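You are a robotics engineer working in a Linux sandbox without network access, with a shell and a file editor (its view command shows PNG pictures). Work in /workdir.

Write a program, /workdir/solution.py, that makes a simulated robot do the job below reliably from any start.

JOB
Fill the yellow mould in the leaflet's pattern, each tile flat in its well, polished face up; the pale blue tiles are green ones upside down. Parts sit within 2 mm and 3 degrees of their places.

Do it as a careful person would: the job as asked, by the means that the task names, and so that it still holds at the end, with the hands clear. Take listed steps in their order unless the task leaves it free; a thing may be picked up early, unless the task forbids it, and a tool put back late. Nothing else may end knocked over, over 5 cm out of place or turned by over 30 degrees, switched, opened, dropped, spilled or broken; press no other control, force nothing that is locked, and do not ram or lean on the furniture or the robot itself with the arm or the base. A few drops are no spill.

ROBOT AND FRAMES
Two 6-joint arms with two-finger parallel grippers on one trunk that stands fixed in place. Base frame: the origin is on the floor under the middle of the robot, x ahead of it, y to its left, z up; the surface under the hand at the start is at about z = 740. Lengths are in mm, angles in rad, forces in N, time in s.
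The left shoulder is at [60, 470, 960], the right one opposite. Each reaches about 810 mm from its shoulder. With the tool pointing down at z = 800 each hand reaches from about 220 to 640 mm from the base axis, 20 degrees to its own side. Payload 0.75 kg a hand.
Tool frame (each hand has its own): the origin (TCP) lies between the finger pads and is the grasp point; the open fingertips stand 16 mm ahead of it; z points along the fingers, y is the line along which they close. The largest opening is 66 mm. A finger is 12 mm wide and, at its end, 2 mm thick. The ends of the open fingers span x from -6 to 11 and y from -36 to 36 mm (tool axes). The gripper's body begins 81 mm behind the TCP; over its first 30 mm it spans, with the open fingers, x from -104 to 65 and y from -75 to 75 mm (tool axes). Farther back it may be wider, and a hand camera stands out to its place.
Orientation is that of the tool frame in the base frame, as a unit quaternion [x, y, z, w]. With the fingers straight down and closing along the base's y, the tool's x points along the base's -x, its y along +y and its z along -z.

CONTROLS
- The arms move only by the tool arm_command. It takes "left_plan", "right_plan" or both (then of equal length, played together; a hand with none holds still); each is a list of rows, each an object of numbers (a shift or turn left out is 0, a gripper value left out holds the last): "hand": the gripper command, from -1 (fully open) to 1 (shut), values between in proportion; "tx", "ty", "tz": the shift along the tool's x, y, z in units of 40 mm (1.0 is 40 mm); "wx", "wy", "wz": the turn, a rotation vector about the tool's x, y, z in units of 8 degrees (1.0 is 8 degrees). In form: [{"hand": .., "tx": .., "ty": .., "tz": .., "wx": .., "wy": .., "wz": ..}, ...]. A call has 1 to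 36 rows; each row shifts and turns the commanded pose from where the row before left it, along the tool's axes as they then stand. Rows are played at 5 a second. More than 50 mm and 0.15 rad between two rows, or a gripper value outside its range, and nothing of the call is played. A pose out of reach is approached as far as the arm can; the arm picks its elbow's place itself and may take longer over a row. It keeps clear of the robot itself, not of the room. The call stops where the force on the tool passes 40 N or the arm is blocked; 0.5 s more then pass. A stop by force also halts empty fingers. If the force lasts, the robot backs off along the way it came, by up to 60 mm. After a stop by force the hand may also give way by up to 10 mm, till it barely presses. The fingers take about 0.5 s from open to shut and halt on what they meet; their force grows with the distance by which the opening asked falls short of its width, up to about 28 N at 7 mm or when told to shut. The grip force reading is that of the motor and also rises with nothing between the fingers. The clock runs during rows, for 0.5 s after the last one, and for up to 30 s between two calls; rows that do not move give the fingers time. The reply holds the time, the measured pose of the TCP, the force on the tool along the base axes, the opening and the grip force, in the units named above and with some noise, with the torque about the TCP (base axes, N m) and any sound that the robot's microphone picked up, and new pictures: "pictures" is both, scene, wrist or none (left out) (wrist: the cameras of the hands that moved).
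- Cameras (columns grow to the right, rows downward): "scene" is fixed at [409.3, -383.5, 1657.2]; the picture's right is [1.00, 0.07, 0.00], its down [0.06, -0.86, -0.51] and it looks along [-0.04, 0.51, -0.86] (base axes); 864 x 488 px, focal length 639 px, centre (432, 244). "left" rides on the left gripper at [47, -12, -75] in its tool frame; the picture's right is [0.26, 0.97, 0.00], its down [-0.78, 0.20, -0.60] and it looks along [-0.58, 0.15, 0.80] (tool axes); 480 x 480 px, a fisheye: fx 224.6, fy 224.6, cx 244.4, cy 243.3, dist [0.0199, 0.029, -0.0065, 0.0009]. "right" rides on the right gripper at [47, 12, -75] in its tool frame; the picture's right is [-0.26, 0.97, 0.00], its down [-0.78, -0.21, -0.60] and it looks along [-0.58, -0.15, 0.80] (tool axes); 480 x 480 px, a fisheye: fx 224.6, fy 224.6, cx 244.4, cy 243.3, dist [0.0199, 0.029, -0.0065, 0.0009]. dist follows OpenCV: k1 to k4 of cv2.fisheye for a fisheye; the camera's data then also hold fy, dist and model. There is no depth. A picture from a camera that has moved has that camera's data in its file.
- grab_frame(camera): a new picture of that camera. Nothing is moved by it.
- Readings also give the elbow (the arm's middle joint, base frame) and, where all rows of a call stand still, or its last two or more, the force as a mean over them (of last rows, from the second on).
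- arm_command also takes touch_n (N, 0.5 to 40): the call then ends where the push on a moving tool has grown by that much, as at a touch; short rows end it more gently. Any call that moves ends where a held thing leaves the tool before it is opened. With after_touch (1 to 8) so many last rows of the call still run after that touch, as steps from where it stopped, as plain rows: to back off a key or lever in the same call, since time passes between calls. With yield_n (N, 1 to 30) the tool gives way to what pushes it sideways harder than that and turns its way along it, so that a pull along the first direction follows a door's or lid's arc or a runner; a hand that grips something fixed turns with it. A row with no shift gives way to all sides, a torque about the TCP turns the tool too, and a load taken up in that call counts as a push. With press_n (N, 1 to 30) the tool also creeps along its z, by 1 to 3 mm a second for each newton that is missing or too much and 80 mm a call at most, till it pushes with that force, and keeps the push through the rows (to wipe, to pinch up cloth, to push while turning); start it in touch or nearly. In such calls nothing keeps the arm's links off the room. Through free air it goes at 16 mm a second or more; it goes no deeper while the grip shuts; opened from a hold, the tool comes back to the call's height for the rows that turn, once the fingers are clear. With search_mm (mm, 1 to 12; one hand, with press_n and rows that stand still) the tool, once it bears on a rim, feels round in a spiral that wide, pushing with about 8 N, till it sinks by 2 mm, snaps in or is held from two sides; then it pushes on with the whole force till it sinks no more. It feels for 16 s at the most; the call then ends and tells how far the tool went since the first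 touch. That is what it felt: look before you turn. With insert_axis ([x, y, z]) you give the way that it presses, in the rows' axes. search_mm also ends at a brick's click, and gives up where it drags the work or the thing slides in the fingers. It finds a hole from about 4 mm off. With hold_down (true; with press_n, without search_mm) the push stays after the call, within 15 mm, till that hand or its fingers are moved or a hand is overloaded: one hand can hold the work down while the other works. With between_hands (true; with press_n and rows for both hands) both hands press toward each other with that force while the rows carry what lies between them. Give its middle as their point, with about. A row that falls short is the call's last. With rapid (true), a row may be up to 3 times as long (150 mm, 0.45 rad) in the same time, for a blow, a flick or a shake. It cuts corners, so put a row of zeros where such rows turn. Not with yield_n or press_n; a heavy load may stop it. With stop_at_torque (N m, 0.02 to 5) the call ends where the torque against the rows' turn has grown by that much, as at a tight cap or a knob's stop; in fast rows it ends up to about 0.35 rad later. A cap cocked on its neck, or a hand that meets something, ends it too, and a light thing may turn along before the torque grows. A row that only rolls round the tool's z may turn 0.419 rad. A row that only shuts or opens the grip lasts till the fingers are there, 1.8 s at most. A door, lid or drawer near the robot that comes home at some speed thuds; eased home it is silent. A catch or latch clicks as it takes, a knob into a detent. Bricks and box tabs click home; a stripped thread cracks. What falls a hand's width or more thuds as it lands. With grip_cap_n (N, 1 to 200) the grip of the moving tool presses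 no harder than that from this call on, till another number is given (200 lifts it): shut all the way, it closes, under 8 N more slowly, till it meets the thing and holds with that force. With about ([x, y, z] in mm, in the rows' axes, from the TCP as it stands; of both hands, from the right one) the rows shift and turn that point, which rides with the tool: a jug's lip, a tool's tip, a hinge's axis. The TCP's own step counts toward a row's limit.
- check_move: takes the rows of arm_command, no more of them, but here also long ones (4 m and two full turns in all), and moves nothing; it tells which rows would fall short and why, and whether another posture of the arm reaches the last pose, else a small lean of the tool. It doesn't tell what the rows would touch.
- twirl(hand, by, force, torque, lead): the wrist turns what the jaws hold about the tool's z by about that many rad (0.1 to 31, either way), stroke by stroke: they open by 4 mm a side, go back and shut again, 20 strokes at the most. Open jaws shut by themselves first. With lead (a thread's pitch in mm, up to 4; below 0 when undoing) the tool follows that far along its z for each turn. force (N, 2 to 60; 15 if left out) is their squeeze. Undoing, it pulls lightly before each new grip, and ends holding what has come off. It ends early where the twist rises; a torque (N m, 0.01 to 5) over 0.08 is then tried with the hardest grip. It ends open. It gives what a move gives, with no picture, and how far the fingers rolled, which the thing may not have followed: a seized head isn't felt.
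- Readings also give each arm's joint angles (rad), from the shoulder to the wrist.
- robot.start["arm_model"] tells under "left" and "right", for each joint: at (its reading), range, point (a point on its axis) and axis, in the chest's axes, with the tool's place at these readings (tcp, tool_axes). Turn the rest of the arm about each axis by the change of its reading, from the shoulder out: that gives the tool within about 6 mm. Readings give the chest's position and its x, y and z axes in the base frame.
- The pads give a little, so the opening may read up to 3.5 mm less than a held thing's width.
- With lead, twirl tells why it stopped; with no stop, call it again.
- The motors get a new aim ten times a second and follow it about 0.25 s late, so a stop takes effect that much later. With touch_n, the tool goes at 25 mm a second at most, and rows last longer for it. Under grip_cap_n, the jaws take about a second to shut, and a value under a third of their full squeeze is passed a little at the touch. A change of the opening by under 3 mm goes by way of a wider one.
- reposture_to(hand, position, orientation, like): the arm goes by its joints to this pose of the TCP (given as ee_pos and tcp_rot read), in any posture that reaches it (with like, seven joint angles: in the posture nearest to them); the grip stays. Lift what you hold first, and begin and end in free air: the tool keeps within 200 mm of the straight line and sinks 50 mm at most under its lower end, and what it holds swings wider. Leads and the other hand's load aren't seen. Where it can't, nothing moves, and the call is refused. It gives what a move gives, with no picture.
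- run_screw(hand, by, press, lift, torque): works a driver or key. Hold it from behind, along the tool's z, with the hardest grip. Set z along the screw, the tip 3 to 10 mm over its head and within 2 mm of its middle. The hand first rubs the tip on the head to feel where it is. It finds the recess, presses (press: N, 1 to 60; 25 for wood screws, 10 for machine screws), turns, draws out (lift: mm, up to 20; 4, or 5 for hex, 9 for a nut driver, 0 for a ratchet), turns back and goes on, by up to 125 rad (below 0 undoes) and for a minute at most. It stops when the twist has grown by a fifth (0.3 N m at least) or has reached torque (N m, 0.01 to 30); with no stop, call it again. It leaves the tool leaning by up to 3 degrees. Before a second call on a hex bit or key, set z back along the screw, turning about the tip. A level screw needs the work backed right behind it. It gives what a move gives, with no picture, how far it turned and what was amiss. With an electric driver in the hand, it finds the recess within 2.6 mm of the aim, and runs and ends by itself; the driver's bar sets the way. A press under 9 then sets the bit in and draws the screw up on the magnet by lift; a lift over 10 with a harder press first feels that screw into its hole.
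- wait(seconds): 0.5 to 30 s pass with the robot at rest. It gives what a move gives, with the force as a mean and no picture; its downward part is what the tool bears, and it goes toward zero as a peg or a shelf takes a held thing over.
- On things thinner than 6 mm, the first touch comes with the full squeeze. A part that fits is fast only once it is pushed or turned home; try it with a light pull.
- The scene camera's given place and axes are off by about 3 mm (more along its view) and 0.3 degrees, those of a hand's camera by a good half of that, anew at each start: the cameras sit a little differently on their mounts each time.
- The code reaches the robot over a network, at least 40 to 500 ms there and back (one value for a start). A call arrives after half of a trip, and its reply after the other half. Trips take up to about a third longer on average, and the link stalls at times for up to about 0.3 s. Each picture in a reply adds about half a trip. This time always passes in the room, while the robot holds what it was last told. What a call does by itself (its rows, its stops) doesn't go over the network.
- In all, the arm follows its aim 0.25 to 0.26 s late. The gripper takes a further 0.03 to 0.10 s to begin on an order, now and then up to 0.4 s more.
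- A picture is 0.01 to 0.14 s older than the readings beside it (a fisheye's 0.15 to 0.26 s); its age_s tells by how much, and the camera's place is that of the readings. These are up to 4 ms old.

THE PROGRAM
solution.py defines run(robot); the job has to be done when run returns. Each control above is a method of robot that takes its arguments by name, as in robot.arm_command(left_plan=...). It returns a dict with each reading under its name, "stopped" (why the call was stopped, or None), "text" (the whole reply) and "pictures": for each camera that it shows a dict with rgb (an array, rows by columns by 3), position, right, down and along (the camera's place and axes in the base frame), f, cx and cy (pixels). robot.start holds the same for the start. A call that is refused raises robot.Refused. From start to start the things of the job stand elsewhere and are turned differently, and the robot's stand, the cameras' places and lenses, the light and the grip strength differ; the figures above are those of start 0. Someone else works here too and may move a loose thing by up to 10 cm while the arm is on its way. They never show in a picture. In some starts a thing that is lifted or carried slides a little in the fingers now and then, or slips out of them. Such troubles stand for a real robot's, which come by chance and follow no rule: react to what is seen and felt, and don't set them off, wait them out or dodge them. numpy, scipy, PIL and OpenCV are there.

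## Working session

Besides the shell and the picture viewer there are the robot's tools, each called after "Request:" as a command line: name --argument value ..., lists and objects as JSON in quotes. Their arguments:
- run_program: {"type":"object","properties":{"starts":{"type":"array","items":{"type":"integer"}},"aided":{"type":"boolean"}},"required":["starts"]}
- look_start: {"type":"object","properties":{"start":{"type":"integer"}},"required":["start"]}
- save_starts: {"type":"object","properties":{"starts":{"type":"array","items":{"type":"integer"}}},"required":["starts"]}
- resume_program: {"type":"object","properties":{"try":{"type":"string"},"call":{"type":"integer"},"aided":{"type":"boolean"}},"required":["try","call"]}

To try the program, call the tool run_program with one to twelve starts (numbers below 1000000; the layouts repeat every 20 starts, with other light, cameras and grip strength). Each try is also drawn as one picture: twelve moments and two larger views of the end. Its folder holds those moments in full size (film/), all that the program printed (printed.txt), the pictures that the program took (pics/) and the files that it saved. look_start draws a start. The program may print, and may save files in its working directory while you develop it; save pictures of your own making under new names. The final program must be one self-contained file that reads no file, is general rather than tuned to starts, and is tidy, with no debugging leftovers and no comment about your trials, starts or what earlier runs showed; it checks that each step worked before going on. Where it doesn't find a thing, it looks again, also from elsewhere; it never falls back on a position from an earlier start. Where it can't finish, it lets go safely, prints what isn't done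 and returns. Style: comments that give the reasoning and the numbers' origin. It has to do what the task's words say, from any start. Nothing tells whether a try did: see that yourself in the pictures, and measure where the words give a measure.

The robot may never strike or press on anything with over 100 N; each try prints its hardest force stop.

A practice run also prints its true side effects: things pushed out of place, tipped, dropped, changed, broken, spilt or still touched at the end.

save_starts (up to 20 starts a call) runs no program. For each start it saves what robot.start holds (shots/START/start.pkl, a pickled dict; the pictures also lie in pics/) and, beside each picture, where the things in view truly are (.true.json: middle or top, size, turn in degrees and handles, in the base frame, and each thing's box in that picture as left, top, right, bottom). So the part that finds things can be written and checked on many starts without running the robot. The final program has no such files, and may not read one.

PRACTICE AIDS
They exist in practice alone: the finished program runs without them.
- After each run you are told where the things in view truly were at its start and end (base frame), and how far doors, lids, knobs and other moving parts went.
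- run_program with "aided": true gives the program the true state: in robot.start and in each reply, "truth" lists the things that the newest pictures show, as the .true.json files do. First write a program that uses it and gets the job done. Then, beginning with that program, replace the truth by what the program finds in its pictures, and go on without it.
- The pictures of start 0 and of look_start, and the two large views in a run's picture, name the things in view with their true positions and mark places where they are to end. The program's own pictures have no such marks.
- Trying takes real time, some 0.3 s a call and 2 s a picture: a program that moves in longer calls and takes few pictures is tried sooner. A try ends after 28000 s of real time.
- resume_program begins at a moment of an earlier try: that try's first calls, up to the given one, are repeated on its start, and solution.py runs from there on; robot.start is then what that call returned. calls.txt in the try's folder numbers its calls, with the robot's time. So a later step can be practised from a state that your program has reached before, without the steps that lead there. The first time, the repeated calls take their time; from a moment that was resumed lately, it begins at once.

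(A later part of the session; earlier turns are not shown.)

```bash
cd /workdir; grep -v -E "match |scan |state" runs/039_start1001/log.txt | awk -F'[][ ]+' '$2>=335 && $2<=905' | cut -c1-200 | head -110; ls runs/039_start1001/pics | wc -l; ls runs/039_start1001/pics | tail -3; cat seq.py
```

```text
[ 337   547]       step [ -0.0   0.9 -58.1] miss [-0.8 -0.1 -0.2] [-0.1 -0.2 -0.2] F [ 1.2 -0.5  3.5]
[ 338   548]       step [ 0.8  0.1 -8.3] miss [-0.7 -0.7 -0.5] [-0.1  0.0 -0.1] F [-8.2  5.9  3.0]
[ 340   550]       step [ 1.2  1.2 -6.5] miss [-0.9 -1.5  0.1] [-0.1  0.1 -0.1] F [ 0.7 -2.2  2.7]
[ 341   552]       step [-3.0  4.5 -0.6] miss [ 0.6 -1.1 -0.1] [-0.3 -0.2 -0.1] F [10.7 -8.4 -5.4]
[ 342   552]   let_go
[ 344   555]       step [ 0.0  0.0 25.0] miss [0.2 0.1 0.6] [-0.1 -0.1 -0.0] F [-0.2  1.7 -5.5]
[ 344   555] Setback: harness C(2, 1)
[ 344   555]   recover
[ 346   559]       step [-4.1  3.4 29.5] miss [0.4 0.3 0.0] [-0.0  0.0 -0.0] F [ 8.8 -5.4 -3.8]
[ 347   560]   survey
[ 354   575]   loose 11 [('c', 388, 436, 760.0), ('c', 425, -117, 760.0), ('c', 469, 429, 760.0), ('b', 347, -208, 760.0), ('g', 309, 445, 760.0), ('g', 508, -204, 760.0), ('b', 506, -116, 760.0), ('r
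[ 354   575] (2, 1) cream red False left 0
[ 354   575]   pick
[ 357   587]   grip
[ 358   589]       step [  2.0  -6.4 -29.7] miss [ 0.5 -2.7  2.7] [-0.3 -0.3  0.1] F [-8.9  8.2  4.0]
[ 359   590]       step [-0.5  2.7 -2.7] miss [ 1.4 -2.1  1.7] [-0.5 -0.5  0.2] F [ 0.2 -0.9  3.4]
[ 360   591]       step [-1.4  2.1 -1.7] miss [ 0.6 -0.5  0.7] [-0.1 -0.0  0.2] F [-7.5  6.2  2.3]
[ 361   592]       step [-0.6  0.5 -0.7] miss [ 0.8 -0.2  0.6] [-0.0 -0.0  0.1] F [ 3.4 -2.3 -0.2]
[ 363   594]       step [ 0.4 -0.0 -2.0] miss [ 1.4  0.1 -0.1] [-0.2  0.3  0.1] F [10.7 -6.7 -4.2]
[ 365   596] Setback: the grip missed the tile
[ 365   596]   recover
[ 367   599]       step [ 0.6  0.6 30.0] miss [ 1.5 -0.4 -0.2] [ 0.2  0.0 -0.2] F [-1.1  0.0 -5.8]
[ 368   600]   survey
[ 375   613]   loose 11 [('c', 388, 436, 760.0), ('c', 425, -117, 760.0), ('c', 469, 429, 760.0), ('g', 508, -205, 760.0), ('b', 348, -209, 760.0), ('g', 309, 445, 760.0), ('b', 506, -116, 760.0), ('r
[ 375   613] (2, 1) cream red False left 0
[ 375   613]   pick
[ 378   624]   grip
[ 379   626]       step [  3.5  -0.5 -26.1] miss [ 1.7 -2.1  0.8] [-0.3 -0.6  0.2] F [ 0.9 -1.7  4.0]
[ 380   628]       step [-1.7  2.1 -0.8] miss [ 0.3 -1.1 -0.5] [-0.2 -0.3  0.1] F [-9.1  5.9  2.7]
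[ 382   629] Setback: the grip missed the tile
[ 382   629]   recover
[ 384   633]       step [ 1.0  0.8 30.0] miss [ 0.9 -1.7 -0.6] [-0.1 -0.2 -0.2] F [-1.7  0.4 -5.0]
[ 385   634]   survey
[ 392   648]   loose 11 [('c', 389, 436, 760.0), ('c', 425, -117, 760.0), ('g', 508, -205, 760.0), ('b', 347, -208, 760.0), ('g', 309, 445, 760.0), ('c', 469, 429, 760.0), ('r', 452, 120, None), ('b',
[ 392   648] (2, 1) cream red False left 0
[ 392   648]   pick
[ 395   659]   grip
[ 396   661]       step [ -0.5  -5.5 -28.7] miss [ 1.8 -0.9  0.4] [-0.5 -0.1  0.1] F [ 1.6 -0.6  3.1]
[ 398   662]       step [-1.9  0.5 -3.0] miss [ 1.8 -0.9  1.7] [-0.2 -0.2  0.1] F [ 5.6 -4.9 -0.2]
[ 399   664]       step [-1.8  0.9 -1.7] miss [ 0.8  0.0 -0.4] [-0.1 -0.2  0.1] F [ 4.8 -4.2  0.6]
[ 401   666] Setback: the grip missed the tile
[ 401   666]   recover
[ 403   668]       step [ 0.8  0.2 30.0] miss [-0.1 -1.2 -0.5] [-0.0  0.1 -0.0] F [ 4.9 -4.0 -5.4]
[ 404   670]   survey
[ 440   744]   loose 11 [('c', 425, -117, 760.0), ('c', 388, 436, 760.0), ('c', 469, 429, 760.0), ('g', 508, -204, 760.0), ('r', 452, 120, None), ('b', 348, -208, 760.0), ('g', 309, 445, 760.0), ('b',
[ 440   744] (2, 1) cream red False left 0
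[ 440   744]   pick
[ 442   759]   grip
[ 443   761]       step [  0.9  -4.2 -27.9] miss [ 3.0 -1.2  1.8] [-0.5 -0.4  0.2] F [-9.6  9.4  3.1]
[ 444   762]       step [-3.0  1.2 -1.8] miss [ 2.7 -0.4  1.0] [-0.2 -0.5  0.3] F [ 6.7 -4.6 -0.8]
[ 445   764]       step [-2.7  0.4 -1.0] miss [1.3 0.4 0.6] [-0.0 -0.0  0.3] F [ 1.0  0.6 -1.5]
[ 447   765]       step [-0.9 -0.8 -3.4] miss [ 2.1 -1.1  1.5] [ 0.0 -0.4  0.1] F [-10.8   9.4   3.2]
[ 448   767]       step [-2.1  1.1 -1.5] miss [ 1.6 -1.2  1.5] [-0.1 -0.2  0.1] F [ 1.1 -2.1  0.5]
[ 449   768]       step [-1.6  1.2 -1.5] miss [ 1.4 -1.2  1.4] [-0.1 -0.2  0.1] F [ 4.2 -4.6  0.6]
[ 450   769]       step [-1.4  1.2 -1.4] miss [ 0.8 -0.9  1.2] [ 0.0 -0.1 -0.0] F [ 2.0 -2.0 -0.1]
[ 452   771]       step [-0.8  0.9 -1.6] miss [-0.5 -1.0 -0.2] [0.0 0.1 0.0] F [ 11.3 -10.3  -4.7]
[ 454   772] Setback: the grip missed the tile
[ 454   772]   recover
[ 456   776]       step [ 0.9  0.5 30.0] miss [-0.3 -0.6 -1.5] [ 0.1  0.1 -0.2] F [ 0.5 -1.7 -4.9]
[ 457   777]   survey
[ 464   790]   loose 11 [('c', 388, 436, 760.0), ('c', 426, -117, 760.0), ('c', 469, 429, 760.0), ('b', 348, -208, 760.0), ('g', 309, 445, 760.0), ('r', 449, 123, None), ('b', 506, -115, 760.0), ('r',
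[ 464   790] (2, 1) cream red False left 0
[ 464   790]   pick
[ 467   803]   grip
[ 468   805]       step [  3.3   4.1 -38.6] miss [ 0.5  2.1 -1.9] [0.0 0.2 0.1] F [-0.8  0.2  3.3]
[ 469   806]       step [-0.5 -2.1  1.9] miss [ 0.8  0.9 -2.0] [-0.0 -0.0  0.1] F [ 3.4 -0.7 -5.4]
[ 470   807]       step [-0.8 -0.9  2.0] miss [ 0.5  0.1 -0.9] [-0.2 -0.2  0.1] F [ 2.5 -1.4 -5.6]
[ 471   809]       step [-0.5 -0.1  0.9] miss [0.5 0.1 0.6] [-0.1  0.1  0.1] F [-5.8  4.6 -1.3]
[ 473   810]       step [ 0.4 -3.1 -3.1] miss [0.5 0.0 0.9] [-0.3 -0.1 -0.1] F [-10.2   8.5   3.2]
[ 474   812]       step [-0.5 -0.0 -0.9] miss [ 0.6 -0.2  0.9] [-0.2 -0.1 -0.1] F [-10.2   8.5   3.7]
[ 475   813]       step [-0.6  0.2 -0.9] miss [ 0.6 -0.2  0.8] [-0.1  0.1 -0.1] F [-2.6  2.3  3.6]
[ 476   814]       step [-0.6  0.2 -0.8] miss [ 0.7 -0.2  0.7] [ 0.2  0.1 -0.1] F [ 4.4 -3.5  0.0]
[ 478   816] Setback: the grip missed the tile
[ 478   816]   recover
[ 480   819]       step [ 0.6  0.5 30.0] miss [ 0.0 -0.8 -1.8] [-0.1  0.1 -0.0] F [ 5.4 -5.7 -4.2]
[ 481   821]   survey
[ 488   835]   loose 11 [('c', 389, 436, 760.0), ('c', 426, -117, 760.0), ('c', 469, 429, 760.0), ('g', 509, -204, 760.0), ('b', 348, -208, 760.0), ('g', 309, 445, 760.0), ('b', 506, -115, 760.0), ('r
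[ 488   835] (2, 1) cream red False left 0
[ 488   835]   pick
[ 491   849]   grip
[ 492   850]       step [  2.0   1.2 -27.9] miss [ 1.5 -0.9  0.1] [-0.2 -0.3 -0.2] F [ 1.9 -2.4  2.2]
[ 494   852] Setback: the grip missed the tile
[ 494   852]   recover
[ 496   856]       step [ 0.5  0.1 30.0] miss [ 0.9 -1.6  0.1] [-0.1 -0.2 -0.0] F [-0.3  0.8 -5.5]
[ 497   857]   survey
[ 504   872]   loose 11 [('c', 426, -117, 760.0), ('c', 388, 436, 760.0), ('g', 507, -204, 760.0), ('c', 469, 429, 760.0), ('b', 348, -208, 760.0), ('g', 309, 445, 760.0), ('b', 506, -116, 760.0), ('r
[ 504   872] (2, 1) cream cream False left 0
[ 504   872]   pick
[ 507   883]   grip
[ 508   885]       step [  2.4   0.4 -32.2] miss [ 1.1 -0.1  0.8] [-0.1 -0.3 -0.2] F [-0.5  0.5  3.6]
[ 509   886]       step [-1.1  0.1 -0.8] miss [ 1.0 -0.1  0.7] [-0.0 -0.3 -0.2] F [-1.0  1.6  2.8]
[ 511   888]   gripped 47.1 depth 4.9
[ 512   889]       step [ 0.0  0.0 25.0] miss [ 0.8 -0.4  0.9] [-0.2 -0.3  0.2] F [ 0.0 -0.8 -6.7]
[ 512   889]   insert
[ 515   896]       step [  2.6   0.5 -56.1] miss [0.9 0.2 0.8] [-0.1 -0.2  0.1] F [ 0.9 -2.1  3.2]
[ 516   897]       step [-0.9 -0.2 -9.3] miss [-0.1  0.5 -0.4] [-0.0  0.2  0.1] F [-6.2  3.3  3.9]
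[ 518   899]       step [ 0.2 -0.4 -5.8] miss [ 0.9 -0.2  3.8] [-0.1 -0.3  0.2] F [-5.2  3.2  6.6]
[ 519   900]       step [-0.9  0.2 -3.8] miss [ 1.5 -0.7  2.8] [-0.3 -0.4  0.2] F [-2.0  2.6  6.5]
[ 520   902]       step [-1.5  0.7 -2.8] miss [ 1.2 -1.0  2.7] [-0.4 -0.3 -0.3] F [-6.3  4.7  6.8]
[ 521   903]       step [-5.1  4.0 -3.2] miss [ 2.6 -1.1  3.1] [-0.2 -0.5 -0.4] F [ 9.8 -7.4 -1.4]
[ 522   904]       step [-2.6  1.1 -3.1] miss [ 2.4 -0.9  2.7] [-0.2 -0.5 -0.2] F [ 2.8 -1.3  7.5]
[ 523   906]       step [-2.4  0.9 -2.7] miss [ 2.1 -1.1  2.6] [-0.3 -0.4 -0.1] F [0.5 0.7 7.4]
[ 525   908]       step [0.0 0.0 3.9] miss [-1.1  1.3 -3.8] [0.5 0.4 0.0] F [ 1.9 -1.5 -5.3]
[ 526   909]       step [ 2.3 -4.8  4.0] miss [-0.1  0.9 -0.6] [0.0 0.1 0.2] F [-7.3  6.9 -0.2]
[ 528   911]       step [-0.4 -0.5 -5.7] miss [ 1.0 -0.2  2.5] [-0.2 -0.0  0.0] F [0.9 0.9 8.0]
[ 529   912]       step [-1.0  0.2 -2.5] miss [ 1.2 -0.5  2.4] [-0.2 -0.2  0.0] F [0.4 1.0 9.0]
[ 530   914]       step [-1.2  0.5 -2.4] miss [ 1.5 -0.7  2.3] [-0.4 -0.3  0.3] F [ 3.7 -3.0 10.0]
[ 531   915]       step [-5.4  3.8 -2.8] miss [ 2.1 -1.5  3.0] [-0.4 -0.4  0.2] F [ 9.1 -7.3  1.0]
[ 532   916]       step [-2.1  1.5 -3.0] miss [ 1.6 -1.6  2.8] [-0.5 -0.4 -0.1] F [-2.2  0.0 10.9]
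[ 533   918]       step [-1.6  1.6 -2.8] miss [ 1.1 -1.7  2.7] [-0.5 -0.2  0.0] F [-5.2  4.9 10.3]
722
997_right.png
999_right.json
999_right.png
import sys,glob,cv2,numpy as np
# seq.py dir first last [step]: plain pictures of a try
d=sys.argv[1]; num=lambda f:int(f.split('/')[-1].split('_')[0])
fs=[f for f in sorted(glob.glob(f'runs/{d}/pics/*.png'),key=num) if int(sys.argv[2])<=num(f)<=int(sys.argv[3]) and 'scene' not in f][::int(sys.argv[4]) if len(sys.argv)>4 else 1]
cols=int(sys.argv[5]) if len(sys.argv)>5 else 9; w=1620//cols; ims=[]
for f in fs:
    im=cv2.resize(cv2.imread(f)[0:360,60:420],(w,w),interpolation=cv2.INTER_AREA); cv2.putText(im,f.split('/')[-1][:-4][:6],(3,14),0,0.5,(255,255,255),2); ims.append(im)
while len(ims)%cols: ims.append(ims[0]*0)
print(len(fs)); cv2.imwrite('v/a.png',np.vstack([np.hstack(ims[i:i+cols]) for i in range(0,len(ims),cols)]))
```

```bash
cd /workdir; tail -4 runs/039_start1001/printed.txt | cut -c1-220; grep -E "may not|Not done" runs/039_start*/log.txt | cut -c1-220; ls runs | sed 's/.*start//' | sort -n | uniq | tr '\n' ' '; cmp solution.py cand_040.py && echo clean; df -h /workdir | tail -1
```

```text
runs/039_start1001/log.txt:[1171  2058] Not done: something is in the hand's way. Still to fill: 2/2, 2/1, 3/4, 3/3, 3/2, 3/1, 4/4, 4/3, 4/2, 4/1 (row/column from the far left)
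runs/039_start1001/log.txt:[1171  2058] A tile may not lie flat in: 2/3, 2/2 (row/column from the far left)
runs/039_start245/log.txt:[ 823  1318] Not done: something is in the hand's way. Still to fill: 3/3, 3/2, 3/1, 4/4, 4/3, 4/2, 4/1 (row/column from the far left)
0 1 2 3 4 5 6 7 11 13 17 18 19 23 24 25 26 28 29 30 32 34 35 36 39 40 41 42 43 45 46 47 51 52 53 54 55 56 57 58 59 60 61 62 63 64 65 66 71 78 85 86 87 88 89 90 91 92 93 94 95 96 97 98 99 101 102 103 104 105 106 107 108 109 110 111 112 113 114 115 116 117 118 119 120 121 122 123 124 125 126 127 128 129 130 131 132 133 134 135 136 137 138 141 143 146 161 163 200 201 202 203 204 205 206 207 208 210 211 213 215 218 219 220 221 222 223 224 225 226 227 228 229 230 231 232 233 234 235 236 237 238 239 241 243 245 248 1001 1038 clean
/dev/vda        252G  3.4G   78G   5% /
```

Request:
run_program --starts '[300,301,302,303,304,305,306,307,308,309,311,319]'

```text
start 300: the program ran to its end; ended at 990 s after 537 calls; force stops 0; side effects: none; picture: runs/040_start300/film.png
truly, at the start (base frame, mm): sample mould middle [412.0, 215.0, 744.0], turned 7.0 degrees; red mosaic tile middle [588.0, 491.0, 760.0], turned -76.0 degrees; green mosaic tile middle [355.0, 435.0, 760.0], turned -75.0 degrees; green mosaic tile middle [493.0, -27.0, 760.0], turned -99.0 degrees; cream mosaic tile middle [491.0, 558.0, 760.0], turned -79.0 degrees; green mosaic tile middle [335.0, 522.0, 760.0], turned -82.0 degrees; red mosaic tile middle [572.0, -41.0, 760.0], turned -94.0 degrees; cream mosaic tile middle [413.0, 539.0, 760.0], turned -76.0 degrees; green mosaic tile middle [510.0, 472.0, 760.0], turned -75.0 degrees; green mosaic tile middle [322.0, -93.0, 760.0], turned -97.0 degrees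; cream mosaic tile middle [414.0, -16.0, 760.0], turned -96.0 degrees; red mosaic tile middle [433.0, 454.0, 760.0], turned -74.0 degrees; green mosaic tile middle [401.0, -103.0, 760.0], turned -100.0 degrees; cream mosaic tile middle [569.0, 576.0, 760.0], turned -78.0 degrees; green mosaic tile middle [334.0, -6.0, 760.0], turned -96.0 degrees; green mosaic tile middle [481.0, -114.0, 760.0], turned -97.0 degrees
truly, at the end (base frame, mm): sample mould middle [397.0, 225.0, 744.0], turned 6.0 degrees; red mosaic tile middle [374.0, 197.0, 747.0], turned -174.0 degrees; green mosaic tile middle [380.0, 146.0, 747.0], turned -174.0 degrees; green mosaic tile middle [475.0, 207.0, 747.0], turned 96.0 degrees; cream mosaic tile middle [313.0, 293.0, 747.0], turned -84.0 degrees; green mosaic tile middle [318.0, 243.0, 747.0], turned -174.0 degrees; red mosaic tile middle [329.0, 141.0, 747.0], turned 6.0 degrees; cream mosaic tile middle [425.0, 202.0, 747.0], turned -84.0 degrees; green mosaic tile middle [323.0, 192.0, 747.0], turned -174.0 degrees; green mosaic tile middle [415.0, 303.0, 747.0], turned -85.0 degrees; cream mosaic tile middle [481.0, 157.0, 747.0], turned 6.0 degrees; red mosaic tile middle [420.0, 253.0, 747.0], turned -84.0 degrees; green mosaic tile middle [471.0, 257.0, 747.0], turned -84.0 degrees; cream mosaic tile middle [369.0, 247.0, 747.0], turned -84.0 degrees; green mosaic tile middle [430.0, 151.0, 747.0], turned -174.0 degrees; green mosaic tile middle [364.0, 299.0, 747.0], turned 6.0 degrees
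Setback: the tile has slid up between the fingers

start 301: the program ran to its end; ended at 843 s after 552 calls; force stops 0; side effects: none; picture: runs/040_start301/film.png
truly, at the start (base frame, mm): sample mould middle [488.0, 98.0, 744.0], turned 98.0 degrees; red mosaic tile middle [537.0, 339.0, 760.0], turned -95.0 degrees; green mosaic tile middle [298.0, 361.0, 760.0], turned -94.0 degrees; green mosaic tile middle [506.0, -111.0, 760.0], turned -90.0 degrees; cream mosaic tile middle [466.0, 434.0, 760.0], turned -98.0 degrees; green mosaic tile middle [307.0, 449.0, 760.0], turned -101.0 degrees; red mosaic tile middle [586.0, -111.0, 760.0], turned -85.0 degrees; cream mosaic tile middle [386.0, 440.0, 760.0], turned -94.0 degrees; green mosaic tile middle [457.0, 346.0, 760.0], turned -94.0 degrees; green mosaic tile middle [348.0, -203.0, 760.0], turned -88.0 degrees; cream mosaic tile middle [426.0, -112.0, 760.0], turned -87.0 degrees; red mosaic tile middle [377.0, 354.0, 760.0], turned -92.0 degrees; green mosaic tile middle [428.0, -200.0, 760.0], turned -91.0 degrees; cream mosaic tile middle [545.0, 426.0, 760.0], turned -96.0 degrees; green mosaic tile middle [346.0, -116.0, 760.0], turned -86.0 degrees; green mosaic tile middle [508.0, -198.0, 760.0], turned -88.0 degrees
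truly, at the end (base frame, mm): sample mould middle [486.0, 127.0, 744.0], turned 99.0 degrees; red mosaic tile middle [465.0, 98.0, 747.0], turned -171.0 degrees; green mosaic tile middle [473.0, 48.0, 747.0], turned -171.0 degrees; green mosaic tile middle [566.0, 114.0, 747.0], turned -171.0 degrees; cream mosaic tile middle [398.0, 191.0, 747.0], turned -171.0 degrees; green mosaic tile middle [415.0, 90.0, 747.0], turned -171.0 degrees; red mosaic tile middle [507.0, 157.0, 747.0], turned -81.0 degrees; cream mosaic tile middle [516.0, 106.0, 747.0], turned -171.0 degrees; green mosaic tile middle [449.0, 199.0, 747.0], turned -171.0 degrees; green mosaic tile middle [407.0, 141.0, 747.0], turned 99.0 degrees; cream mosaic tile middle [457.0, 149.0, 747.0], turned -81.0 degrees; red mosaic tile middle [549.0, 215.0, 747.0], turned -81.0 degrees; green mosaic tile middle [499.0, 207.0, 747.0], turned 9.0 degrees; cream mosaic tile middle [574.0, 63.0, 747.0], turned -171.0 degrees; green mosaic tile middle [558.0, 164.0, 747.0], turned -81.0 degrees; green mosaic tile middle [524.0, 56.0, 747.0], turned -81.0 degrees

start 302: the program ran to its end; ended at 727 s after 507 calls; force stops 0; side effects: none; picture: runs/040_start302/film.png
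truly, at the start (base frame, mm): sample mould middle [361.0, 55.0, 744.0], turned -7.0 degrees; red mosaic tile middle [541.0, 316.0, 760.0], turned -86.0 degrees; green mosaic tile middle [301.0, 302.0, 760.0], turned -85.0 degrees; green mosaic tile middle [447.0, -154.0, 760.0], turned -78.0 degrees; cream mosaic tile middle [457.0, 399.0, 760.0], turned -90.0 degrees; green mosaic tile middle [297.0, 391.0, 760.0], turned -92.0 degrees; red mosaic tile middle [525.0, -138.0, 760.0], turned -73.0 degrees; cream mosaic tile middle [377.0, 393.0, 760.0], turned -86.0 degrees; green mosaic tile middle [461.0, 311.0, 760.0], turned -86.0 degrees; green mosaic tile middle [310.0, -276.0, 760.0], turned -76.0 degrees; cream mosaic tile middle [369.0, -171.0, 760.0], turned -75.0 degrees; red mosaic tile middle [381.0, 307.0, 760.0], turned -84.0 degrees; green mosaic tile middle [388.0, -257.0, 760.0], turned -79.0 degrees; cream mosaic tile middle [537.0, 402.0, 760.0], turned -88.0 degrees; green mosaic tile middle [291.0, -191.0, 760.0], turned -75.0 degrees; green mosaic tile middle [466.0, -239.0, 760.0], turned -76.0 degrees
truly, at the end (base frame, mm): sample mould middle [348.0, 73.0, 744.0], turned -6.0 degrees; red mosaic tile middle [376.0, 95.0, 747.0], turned -96.0 degrees; green mosaic tile middle [421.0, 39.0, 747.0], turned -6.0 degrees; green mosaic tile middle [427.0, 89.0, 747.0], turned 173.0 degrees; cream mosaic tile middle [371.0, 44.0, 747.0], turned 173.0 degrees; green mosaic tile middle [365.0, -6.0, 747.0], turned 174.0 degrees; red mosaic tile middle [320.0, 51.0, 747.0], turned -6.0 degrees; cream mosaic tile middle [325.0, 101.0, 747.0], turned 174.0 degrees; green mosaic tile middle [382.0, 146.0, 747.0], turned -97.0 degrees; green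 mosaic tile middle [331.0, 152.0, 747.0], turned 174.0 degrees; cream mosaic tile middle [415.0, -12.0, 747.0], turned -96.0 degrees; red mosaic tile middle [432.0, 140.0, 747.0], turned -97.0 degrees; green mosaic tile middle [314.0, 0.0, 747.0], turned -6.0 degrees; cream mosaic tile middle [280.0, 158.0, 747.0], turned 173.0 degrees; green mosaic tile middle [275.0, 107.0, 747.0], turned 84.0 degrees; green mosaic tile middle [269.0, 56.0, 747.0], turned -96.0 degrees
Setback: stopped in row 8 (right hand): the held thing left the tool; the commanded pose is now the measured one
Setback: stopped in row 3 (right hand): the held thing left the tool; the commanded pose is now the measured one

start 303: the program ran to its end; ended at 1017 s after 615 calls; force stops 0; side effects: none; picture: runs/040_start303/film.png
truly, at the start (base frame, mm): sample mould middle [547.0, 121.0, 744.0], turned 44.0 degrees; red mosaic tile middle [659.0, 352.0, 760.0], turned -92.0 degrees; green mosaic tile middle [420.0, 360.0, 760.0], turned -90.0 degrees; green mosaic tile middle [543.0, -143.0, 760.0], turned -85.0 degrees; cream mosaic tile middle [583.0, 443.0, 760.0], turned -95.0 degrees; green mosaic tile middle [423.0, 448.0, 760.0], turned -97.0 degrees; red mosaic tile middle [623.0, -137.0, 760.0], turned -80.0 degrees; cream mosaic tile middle [503.0, 444.0, 760.0], turned -91.0 degrees; green mosaic tile middle [579.0, 355.0, 760.0], turned -91.0 degrees; green mosaic tile middle [394.0, -249.0, 760.0], turned -83.0 degrees; cream mosaic tile middle [464.0, -151.0, 760.0], turned -82.0 degrees; red mosaic tile middle [500.0, 358.0, 760.0], turned -89.0 degrees; green mosaic tile middle [473.0, -239.0, 760.0], turned -86.0 degrees; cream mosaic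 tile middle [663.0, 439.0, 760.0], turned -93.0 degrees; green mosaic tile middle [384.0, -162.0, 760.0], turned -82.0 degrees; green mosaic tile middle [553.0, -231.0, 760.0], turned -83.0 degrees
truly, at the end (base frame, mm): sample mould middle [491.0, 136.0, 744.0], turned 41.0 degrees; red mosaic tile middle [489.0, 100.0, 747.0], turned -139.0 degrees; green mosaic tile middle [566.0, 167.0, 747.0], turned -139.0 degrees; green mosaic tile middle [449.0, 67.0, 747.0], turned 130.0 degrees; cream mosaic tile middle [527.0, 134.0, 747.0], turned -139.0 degrees; green mosaic tile middle [422.0, 178.0, 747.0], turned -139.0 degrees; red mosaic tile middle [500.0, 244.0, 747.0], turned -49.0 degrees; cream mosaic tile middle [382.0, 145.0, 747.0], turned -140.0 degrees; green mosaic tile middle [461.0, 211.0, 747.0], turned -139.0 degrees; green mosaic tile middle [533.0, 206.0, 747.0], turned 131.0 degrees; cream mosaic tile middle [456.0, 139.0, 747.0], turned -49.0 degrees; red mosaic tile middle [494.0, 173.0, 747.0], turned -139.0 degrees; green mosaic tile middle [560.0, 95.0, 747.0], turned -49.0 degrees; cream mosaic tile middle [599.0, 129.0, 747.0], turned -140.0 degrees; green mosaic tile middle [522.0, 62.0, 747.0], turned -139.0 degrees; green mosaic tile middle [416.0, 106.0, 747.0], turned -49.0 degrees
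Setback: the mould has been moved

start 304: the program ran to its end; ended at 813 s after 563 calls; force stops 0; side effects: none; picture: runs/040_start304/film.png
truly, at the start (base frame, mm): sample mould middle [428.0, 104.0, 744.0], turned 86.0 degrees; red mosaic tile middle [540.0, 331.0, 760.0], turned -99.0 degrees; green mosaic tile middle [303.0, 369.0, 760.0], turned -98.0 degrees; green mosaic tile middle [412.0, -112.0, 760.0], turned -87.0 degrees; cream mosaic tile middle [476.0, 430.0, 760.0], turned -102.0 degrees; green mosaic tile middle [318.0, 456.0, 760.0], turned -104.0 degrees; red mosaic tile middle [492.0, -109.0, 760.0], turned -82.0 degrees; cream mosaic tile middle [397.0, 442.0, 760.0], turned -98.0 degrees; green mosaic tile middle [461.0, 343.0, 760.0], turned -98.0 degrees; green mosaic tile middle [258.0, -212.0, 760.0], turned -85.0 degrees; cream mosaic tile middle [332.0, -117.0, 760.0], turned -84.0 degrees; red mosaic tile middle [382.0, 356.0, 760.0], turned -96.0 degrees; green mosaic tile middle [338.0, -205.0, 760.0], turned -88.0 degrees; cream mosaic tile middle [555.0, 417.0, 760.0], turned -100.0 degrees; green mosaic tile middle [252.0, -125.0, 760.0], turned -84.0 degrees; green mosaic tile middle [418.0, -200.0, 760.0], turned -85.0 degrees
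truly, at the end (base frame, mm): sample mould middle [416.0, 126.0, 744.0], turned 89.0 degrees; red mosaic tile middle [494.0, 201.0, 747.0], turned -91.0 degrees; green mosaic tile middle [339.0, 102.0, 747.0], turned 179.0 degrees; green mosaic tile middle [493.0, 149.0, 747.0], turned 179.0 degrees; cream mosaic tile middle [442.0, 100.0, 747.0], turned -92.0 degrees; green mosaic tile middle [340.0, 153.0, 747.0], turned 179.0 degrees; red mosaic tile middle [442.0, 151.0, 747.0], turned 89.0 degrees; cream mosaic tile middle [341.0, 204.0, 747.0], turned -91.0 degrees; green mosaic tile middle [440.0, 49.0, 747.0], turned 179.0 degrees; green mosaic tile middle [392.0, 203.0, 747.0], turned 179.0 degrees; cream mosaic tile middle [491.0, 47.0, 747.0], turned -1.0 degrees; red mosaic tile middle [390.0, 101.0, 747.0], turned 178.0 degrees; green mosaic tile middle [389.0, 50.0, 747.0], turned -1.0 degrees; cream mosaic tile middle [391.0, 152.0, 747.0], turned -92.0 degrees; green mosaic tile middle [492.0, 98.0, 747.0], turned 89.0 degrees; green mosaic tile middle [443.0, 202.0, 747.0], turned -91.0 degrees

start 305: the program ran to its end; ended at 936 s after 501 calls; force stops 0; side effects: none; picture: runs/040_start305/film.png
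truly, at the start (base frame, mm): sample mould middle [522.0, -9.0, 744.0], turned 93.0 degrees; red mosaic tile middle [650.0, 284.0, 760.0], turned -76.0 degrees; green mosaic tile middle [417.0, 227.0, 760.0], turned -75.0 degrees; green mosaic tile middle [499.0, -193.0, 760.0], turned -88.0 degrees; cream mosaic tile middle [553.0, 351.0, 760.0], turned -79.0 degrees; green mosaic tile middle [397.0, 313.0, 760.0], turned -82.0 degrees; red mosaic tile middle [579.0, -191.0, 760.0], turned -83.0 degrees; cream mosaic tile middle [475.0, 331.0, 760.0], turned -76.0 degrees; green mosaic tile middle [573.0, 265.0, 760.0], turned -75.0 degrees; green mosaic tile middle [344.0, -290.0, 760.0], turned -86.0 degrees; cream mosaic tile middle [419.0, -197.0, 760.0], turned -85.0 degrees; red mosaic tile middle [495.0, 246.0, 760.0], turned -73.0 degrees; green mosaic tile middle [424.0, -285.0, 760.0], turned -89.0 degrees; cream mosaic tile middle [630.0, 369.0, 760.0], turned -77.0 degrees; green mosaic tile middle [339.0, -203.0, 760.0], turned -85.0 degrees; green mosaic tile middle [504.0, -280.0, 760.0], turned -86.0 degrees
truly, at the end (base frame, mm): sample mould middle [520.0, -2.0, 744.0], turned 93.0 degrees; red mosaic tile middle [543.0, 25.0, 747.0], turned -177.0 degrees; green mosaic tile middle [597.0, -23.0, 747.0], turned 93.0 degrees; green mosaic tile middle [441.0, 19.0, 747.0], turned 93.0 degrees; cream mosaic tile middle [438.0, 70.0, 747.0], turned -177.0 degrees; green mosaic tile middle [489.0, 73.0, 747.0], turned -177.0 degrees; red mosaic tile middle [495.0, -30.0, 747.0], turned 3.0 degrees; cream mosaic tile middle [492.0, 22.0, 747.0], turned -177.0 degrees; green mosaic tile middle [594.0, 27.0, 747.0], turned -177.0 degrees;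 green mosaic tile middle [540.0, 76.0, 747.0], turned 93.0 degrees; cream mosaic tile middle [600.0, -74.0, 747.0], turned -87.0 degrees; red mosaic tile middle [591.0, 78.0, 747.0], turned -87.0 degrees; green mosaic tile middle [498.0, -80.0, 747.0], turned 4.0 degrees; cream mosaic tile middle [546.0, -26.0, 747.0], turned -177.0 degrees; green mosaic tile middle [444.0, -32.0, 747.0], turned 93.0 degrees; green mosaic tile middle [549.0, -77.0, 747.0], turned -87.0 degrees

start 306: the program ran to its end; ended at 1180 s after 623 calls; force stops 0; side effects: none; picture: runs/040_start306/film.png
truly, at the start (base frame, mm): sample mould middle [540.0, 97.0, 744.0], turned -104.0 degrees; red mosaic tile middle [643.0, 339.0, 760.0], turned -97.0 degrees; green mosaic tile middle [405.0, 367.0, 760.0], turned -95.0 degrees; green mosaic tile middle [563.0, -136.0, 760.0], turned -81.0 degrees; cream mosaic tile middle [575.0, 435.0, 760.0], turned -100.0 degrees; green mosaic tile middle [417.0, 455.0, 760.0], turned -102.0 degrees; red mosaic tile middle [642.0, -125.0, 760.0], turned -76.0 degrees; cream mosaic tile middle [496.0, 444.0, 760.0], turned -96.0 degrees; green mosaic tile middle [564.0, 348.0, 760.0], turned -96.0 degrees; green mosaic tile middle [420.0, -251.0, 760.0], turned -80.0 degrees; cream mosaic tile middle [484.0, -149.0, 760.0], turned -78.0 degrees; red mosaic tile middle [484.0, 358.0, 760.0], turned -94.0 degrees; green mosaic tile middle [499.0, -236.0, 760.0], turned -82.0 degrees; cream mosaic tile middle [655.0, 425.0, 760.0], turned -98.0 degrees; green mosaic tile middle [405.0, -164.0, 760.0], turned -78.0 degrees; green mosaic tile middle [577.0, -223.0, 760.0], turned -79.0 degrees
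truly, at the end (base frame, mm): sample mould middle [550.0, 121.0, 744.0], turned -105.0 degrees; red mosaic tile middle [643.0, 175.0, 747.0], turned -105.0 degrees; green mosaic tile middle [555.0, 40.0, 747.0], turned -105.0 degrees; green mosaic tile middle [545.0, 201.0, 747.0], turned -15.0 degrees; cream mosaic tile middle [496.0, 215.0, 747.0], turned -105.0 degrees; green mosaic tile middle [506.0, 54.0, 747.0], turned -105.0 degrees; red mosaic tile middle [519.0, 103.0, 747.0], turned -15.0 degrees; cream mosaic tile middle [568.0, 89.0, 747.0], turned -105.0 degrees; green mosaic tile middle [469.0, 116.0, 747.0], turned -105.0 degrees; green mosaic tile middle [594.0, 188.0, 747.0], turned 165.0 degrees; cream mosaic tile middle [532.0, 152.0, 747.0], turned -15.0 degrees; red mosaic tile middle [456.0, 66.0, 747.0], turned -105.0 degrees; green mosaic tile middle [630.0, 126.0, 747.0], turned -15.0 degrees; cream mosaic tile middle [604.0, 27.0, 747.0], turned -105.0 degrees; green mosaic tile middle [482.0, 165.0, 747.0], turned 165.0 degrees; green mosaic tile middle [617.0, 76.0, 747.0], turned 165.0 degrees
Setback: the tile isn't seen

start 307: the program ran to its end; ended at 750 s after 504 calls; force stops 0; side effects: none; picture: runs/040_start307/film.png
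truly, at the start (base frame, mm): sample mould middle [418.0, 126.0, 744.0], turned 178.0 degrees; red mosaic tile middle [616.0, 327.0, 760.0], turned -87.0 degrees; green mosaic tile middle [376.0, 314.0, 760.0], turned -85.0 degrees; green mosaic tile middle [507.0, -128.0, 760.0], turned -102.0 degrees; cream mosaic tile middle [532.0, 410.0, 760.0], turned -90.0 degrees; green mosaic tile middle [372.0, 403.0, 760.0], turned -92.0 degrees; red mosaic tile middle [585.0, -145.0, 760.0], turned -97.0 degrees; cream mosaic tile middle [452.0, 405.0, 760.0], turned -86.0 degrees; green mosaic tile middle [536.0, 322.0, 760.0], turned -86.0 degrees; green mosaic tile middle [333.0, -185.0, 760.0], turned -100.0 degrees; cream mosaic tile middle [429.0, -113.0, 760.0], turned -99.0 degrees; red mosaic tile middle [456.0, 319.0, 760.0], turned -84.0 degrees; green mosaic tile middle [412.0, -199.0, 760.0], turned -103.0 degrees; cream mosaic tile middle [612.0, 414.0, 760.0], turned -88.0 degrees; green mosaic tile middle [350.0, -99.0, 760.0], turned -99.0 degrees; green mosaic tile middle [491.0, -214.0, 760.0], turned -100.0 degrees
truly, at the end (base frame, mm): sample mould middle [402.0, 140.0, 744.0], turned 178.0 degrees; red mosaic tile middle [376.0, 116.0, 747.0], turned -92.0 degrees; green mosaic tile middle [478.0, 112.0, 747.0], turned -92.0 degrees; green mosaic tile middle [425.0, 63.0, 747.0], turned -92.0 degrees; cream mosaic tile middle [327.0, 219.0, 747.0], turned -92.0 degrees; green mosaic tile middle [430.0, 216.0, 747.0], turned -92.0 degrees; red mosaic tile middle [323.0, 66.0, 747.0], turned -2.0 degrees; cream mosaic tile middle [377.0, 167.0, 747.0], turned -91.0 degrees; green mosaic tile middle [326.0, 168.0, 747.0], turned -92.0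 degrees; green mosaic tile middle [479.0, 163.0, 747.0], turned -92.0 degrees; cream mosaic tile middle [476.0, 62.0, 747.0], turned -92.0 degrees; red mosaic tile middle [481.0, 214.0, 747.0], turned -92.0 degrees; green mosaic tile middle [374.0, 65.0, 747.0], turned 88.0 degrees; cream mosaic tile middle [427.0, 114.0, 747.0], turned -92.0 degrees; green mosaic tile middle [379.0, 218.0, 747.0], turned -92.0 degrees; green mosaic tile middle [324.0, 117.0, 747.0], turned -92.0 degrees

start 308: the program ran to its end; ended at 683 s after 464 calls; force stops 0; side effects: none; picture: runs/040_start308/film.png
truly, at the start (base frame, mm): sample mould middle [400.0, 115.0, 744.0], turned 164.0 degrees; red mosaic tile middle [500.0, 412.0, 760.0], turned -89.0 degrees; green mosaic tile middle [260.0, 409.0, 760.0], turned -88.0 degrees; green mosaic tile middle [470.0, -103.0, 760.0], turned -97.0 degrees; cream mosaic tile middle [420.0, 499.0, 760.0], turned -92.0 degrees; green mosaic tile middle [260.0, 498.0, 760.0], turned -95.0 degrees; red mosaic tile middle [550.0, -115.0, 760.0], turned -93.0 degrees; cream mosaic tile middle [340.0, 497.0, 760.0], turned -89.0 degrees; green mosaic tile middle [420.0, 411.0, 760.0], turned -88.0 degrees; green mosaic tile middle [301.0, -174.0, 760.0], turned -96.0 degrees; cream mosaic tile middle [391.0, -94.0, 760.0], turned -95.0 degrees; red mosaic tile middle [340.0, 410.0, 760.0], turned -86.0 degrees; green mosaic tile middle [381.0, -181.0, 760.0], turned -98.0 degrees; cream mosaic tile middle [500.0, 499.0, 760.0], turned -90.0 degrees; green mosaic tile middle [311.0, -87.0, 760.0], turned -94.0 degrees; green mosaic tile middle [460.0, -190.0, 760.0], turned -96.0 degrees
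truly, at the end (base frame, mm): sample mould middle [391.0, 124.0, 744.0], turned 165.0 degrees; red mosaic tile middle [422.0, 143.0, 747.0], turned -105.0 degrees; green mosaic tile middle [347.0, 57.0, 747.0], turned -105.0 degrees; green mosaic tile middle [387.0, 205.0, 747.0], turned -105.0 degrees; cream mosaic tile middle [373.0, 156.0, 747.0], turned -105.0 degrees; green mosaic tile middle [436.0, 192.0, 747.0], turned -105.0 degrees; red mosaic tile middle [360.0, 107.0, 747.0], turned -15.0 degrees; cream mosaic tile middle [337.0, 218.0, 747.0], turned -105.0 degrees; green mosaic tile middle [311.0, 120.0, 747.0], turned -105.0 degrees; green mosaic tile middle [472.0, 129.0, 747.0], turned -105.0 degrees; cream mosaic tile middle [445.0, 31.0, 747.0], turned 75.0 degrees; red mosaic tile middle [485.0, 178.0, 747.0], turned -105.0 degrees; green mosaic tile middle [396.0, 44.0, 747.0], turned 75.0 degrees; cream mosaic tile middle [409.0, 93.0, 747.0], turned -105.0 degrees; green mosaic tile middle [458.0, 80.0, 747.0], turned -106.0 degrees; green mosaic tile middle [324.0, 169.0, 747.0], turned -105.0 degrees

start 309: the program ran to its end; ended at 795 s after 539 calls; force stops 0; side effects: none; picture: runs/040_start309/film.png
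truly, at the start (base frame, mm): sample mould middle [400.0, 109.0, 744.0], turned -173.0 degrees; red mosaic tile middle [526.0, 316.0, 760.0], turned -102.0 degrees; green mosaic tile middle [291.0, 365.0, 760.0], turned -100.0 degrees; green mosaic tile middle [420.0, -95.0, 760.0], turned -85.0 degrees; cream mosaic tile middle [466.0, 418.0, 760.0], turned -105.0 degrees; green mosaic tile middle [310.0, 452.0, 760.0], turned -107.0 degrees; red mosaic tile middle [500.0, -90.0, 760.0], turned -80.0 degrees; cream mosaic tile middle [388.0, 434.0, 760.0], turned -101.0 degrees; green mosaic tile middle [447.0, 332.0, 760.0], turned -101.0 degrees; green mosaic tile middle [270.0, -201.0, 760.0], turned -83.0 degrees; cream mosaic tile middle [340.0, -104.0, 760.0], turned -82.0 degrees; red mosaic tile middle [369.0, 349.0, 760.0], turned -99.0 degrees; green mosaic tile middle [350.0, -191.0, 760.0], turned -86.0 degrees; cream mosaic tile middle [545.0, 401.0, 760.0], turned -103.0 degrees; green mosaic tile middle [261.0, -114.0, 760.0], turned -82.0 degrees; green mosaic tile middle [429.0, -183.0, 760.0], turned -83.0 degrees
truly, at the end (base frame, mm): sample mould middle [379.0, 124.0, 744.0], turned -172.0 degrees; red mosaic tile middle [444.0, 211.0, 747.0], turned -82.0 degrees; green mosaic tile middle [307.0, 89.0, 747.0], turned -172.0 degrees; green mosaic tile middle [458.0, 110.0, 747.0], turned 98.0 degrees; cream mosaic tile middle [350.0, 146.0, 747.0], turned -172.0 degrees; green mosaic tile middle [343.0, 197.0, 747.0], turned -172.0 degrees; red mosaic tile middle [314.0, 38.0, 747.0], turned 8.0 degrees; cream mosaic tile middle [292.0, 190.0, 747.0], turned -172.0 degrees; green mosaic tile middle [393.0, 204.0, 747.0], turned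 -172.0 degrees; green mosaic tile middle [451.0, 160.0, 747.0], turned -172.0 degrees; cream mosaic tile middle [408.0, 103.0, 747.0], turned 98.0 degrees; red mosaic tile middle [400.0, 153.0, 747.0], turned -172.0 degrees; green mosaic tile middle [364.0, 45.0, 747.0], turned 8.0 degrees; cream mosaic tile middle [465.0, 60.0, 747.0], turned -82.0 degrees; green mosaic tile middle [299.0, 139.0, 747.0], turned 99.0 degrees; green mosaic tile middle [415.0, 52.0, 747.0], turned 8.0 degrees
Setback: stopped in row 3 (left hand): the held thing left the tool; the commanded pose is now the measured one
Setback: stopped in row 8 (left hand): the held thing left the tool; the commanded pose is now the measured one
Setback: stopped in row 12 (left hand): the held thing left the tool; the commanded pose is now the measured one

start 311: the program ran to its end; ended at 769 s after 552 calls; force stops 0; side effects: none; picture: runs/040_start311/film.png
truly, at the start (base frame, mm): sample mould middle [333.0, 215.0, 744.0], turned -8.0 degrees; red mosaic tile middle [516.0, 411.0, 760.0], turned -92.0 degrees; green mosaic tile middle [276.0, 419.0, 760.0], turned -90.0 degrees; green mosaic tile middle [475.0, 0.0, 760.0], turned -96.0 degrees; cream mosaic tile middle [440.0, 501.0, 760.0], turned -95.0 degrees; green mosaic tile middle [280.0, 507.0, 760.0], turned -97.0 degrees; red mosaic tile middle [555.0, -10.0, 760.0], turned -91.0 degrees; cream mosaic tile middle [360.0, 503.0, 760.0], turned -91.0 degrees; green mosaic tile middle [436.0, 413.0, 760.0], turned -91.0 degrees; green mosaic tile middle [308.0, -75.0, 760.0], turned -94.0 degrees; cream mosaic tile middle [396.0, 7.0, 760.0], turned -93.0 degrees; red mosaic tile middle [356.0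, 416.0, 760.0], turned -89.0 degrees; green mosaic tile middle [388.0, -81.0, 760.0], turned -97.0 degrees; cream mosaic tile middle [520.0, 498.0, 760.0], turned -93.0 degrees; green mosaic tile middle [316.0, 12.0, 760.0], turned -93.0 degrees; green mosaic tile middle [467.0, -88.0, 760.0], turned -94.0 degrees
truly, at the end (base frame, mm): sample mould middle [345.0, 236.0, 744.0], turned -10.0 degrees; red mosaic tile middle [376.0, 256.0, 747.0], turned -100.0 degrees; green mosaic tile middle [357.0, 155.0, 747.0], turned -100.0 degrees; green mosaic tile middle [307.0, 165.0, 747.0], turned -100.0 degrees; cream mosaic tile middle [325.0, 265.0, 747.0], turned -100.0 degrees; green mosaic tile middle [417.0, 197.0, 747.0], turned -100.0 degrees; red mosaic tile middle [256.0, 174.0, 747.0], turned -10.0 degrees; cream mosaic tile middle [284.0, 324.0, 747.0], turned -101.0 degrees; green mosaic tile middle [385.0, 307.0, 747.0], turned -100.0 degrees; green mosaic tile middle [426.0, 247.0, 747.0], turned -100.0 degrees; cream mosaic tile middle [366.0, 206.0, 747.0], turned -10.0 degrees; red mosaic tile middle [435.0, 297.0, 747.0], turned -100.0 degrees; green mosaic tile middle [266.0, 224.0, 747.0], turned -10.0 degrees; cream mosaic tile middle [407.0, 147.0, 747.0], turned -100.0 degrees; green mosaic tile middle [334.0, 315.0, 747.0], turned -100.0 degrees; green mosaic tile middle [274.0, 274.0, 747.0], turned 80.0 degrees

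start 319: the program ran to its end; ended at 773 s after 507 calls; force stops 0; side effects: none; picture: runs/040_start319/film.png
truly, at the start (base frame, mm): sample mould middle [431.0, 146.0, 744.0], turned -84.0 degrees; red mosaic tile middle [547.0, 377.0, 760.0], turned -84.0 degrees; green mosaic tile middle [308.0, 353.0, 760.0], turned -83.0 degrees; green mosaic tile middle [442.0, -47.0, 760.0], turned -89.0 degrees; cream mosaic tile middle [459.0, 456.0, 760.0], turned -87.0 degrees; green mosaic tile middle [300.0, 442.0, 760.0], turned -90.0 degrees; red mosaic tile middle [522.0, -46.0, 760.0], turned -84.0 degrees; cream mosaic tile middle [380.0, 448.0, 760.0], turned -84.0 degrees; green mosaic tile middle [467.0, 369.0, 760.0], turned -83.0 degrees; green mosaic tile middle [285.0, -142.0, 760.0], turned -87.0 degrees; cream mosaic tile middle [362.0, -49.0, 760.0], turned -86.0 degrees; red mosaic tile middle [387.0, 361.0, 760.0], turned -81.0 degrees; green mosaic tile middle [365.0, -138.0, 760.0], turned -90.0 degrees; cream mosaic tile middle [539.0, 464.0, 760.0], turned -86.0 degrees; green mosaic tile middle [282.0, -54.0, 760.0], turned -86.0 degrees; green mosaic tile middle [445.0, -135.0, 760.0], turned -87.0 degrees
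truly, at the end (base frame, mm): sample mould middle [420.0, 156.0, 744.0], turned -83.0 degrees; red mosaic tile middle [488.0, 241.0, 747.0], turned -84.0 degrees; green mosaic tile middle [499.0, 140.0, 747.0], turned -173.0 degrees; green mosaic tile middle [437.0, 235.0, 747.0], turned -83.0 degrees; cream mosaic tile middle [449.0, 134.0, 747.0], turned -173.0 degrees; green mosaic tile middle [404.0, 77.0, 747.0], turned -173.0 degrees; red mosaic tile middle [353.0, 72.0, 747.0], turned 7.0 degrees; cream mosaic tile middle [392.0, 179.0, 747.0], turned -173.0 degrees; green mosaic tile middle [386.0, 229.0, 747.0], turned -174.0 degrees; green mosaic tile middle [494.0, 190.0, 747.0], turned -83.0 degrees; cream mosaic tile middle [505.0, 89.0, 747.0], turned -83.0 degrees; red mosaic tile middle [443.0, 184.0, 747.0], turned -173.0 degrees; green mosaic tile middle [454.0, 83.0, 747.0], turned -83.0 degrees; cream mosaic tile middle [336.0, 224.0, 747.0], turned -173.0 degrees; green mosaic tile middle [347.0, 122.0, 747.0], turned -173.0 degrees; green mosaic tile middle [342.0, 173.0, 747.0], turned -83.0 degrees
Setback: something is in the hand's way
```

```bash
cd /workdir; cp cand_040.py final_040.py; cp -r src src_040; cat ends.py; python3 ends.py 040
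```

```text
import sys,glob,cv2,numpy as np
# montage of the last picture that each run took (the whole mould)
ims=[]
for run in sys.argv[1:]:
  for d in sorted(glob.glob(f'runs/{run}_start*'),key=lambda d:int(d.split('start')[1])):
    f=sorted(glob.glob(d+'/pics/*_left.png'),key=lambda f:int(f.split('/')[-1].split('_')[0]))[-1]
    im=cv2.imread(f); hsv=cv2.cvtColor(im,cv2.COLOR_BGR2HSV)
    im=cv2.resize(im[0:290,100:390],(300,300),interpolation=cv2.INTER_CUBIC)
    cv2.putText(im,d.split('/')[-1]+' '+f.split('/')[-1][:4],(5,18),0,0.55,(255,255,255),2); ims.append(im)
while len(ims)%5: ims.append(ims[0]*0)
cv2.imwrite('v/ends.png',np.vstack([np.hstack(ims[i:i+5]) for i in range(0,len(ims),5)]))
```

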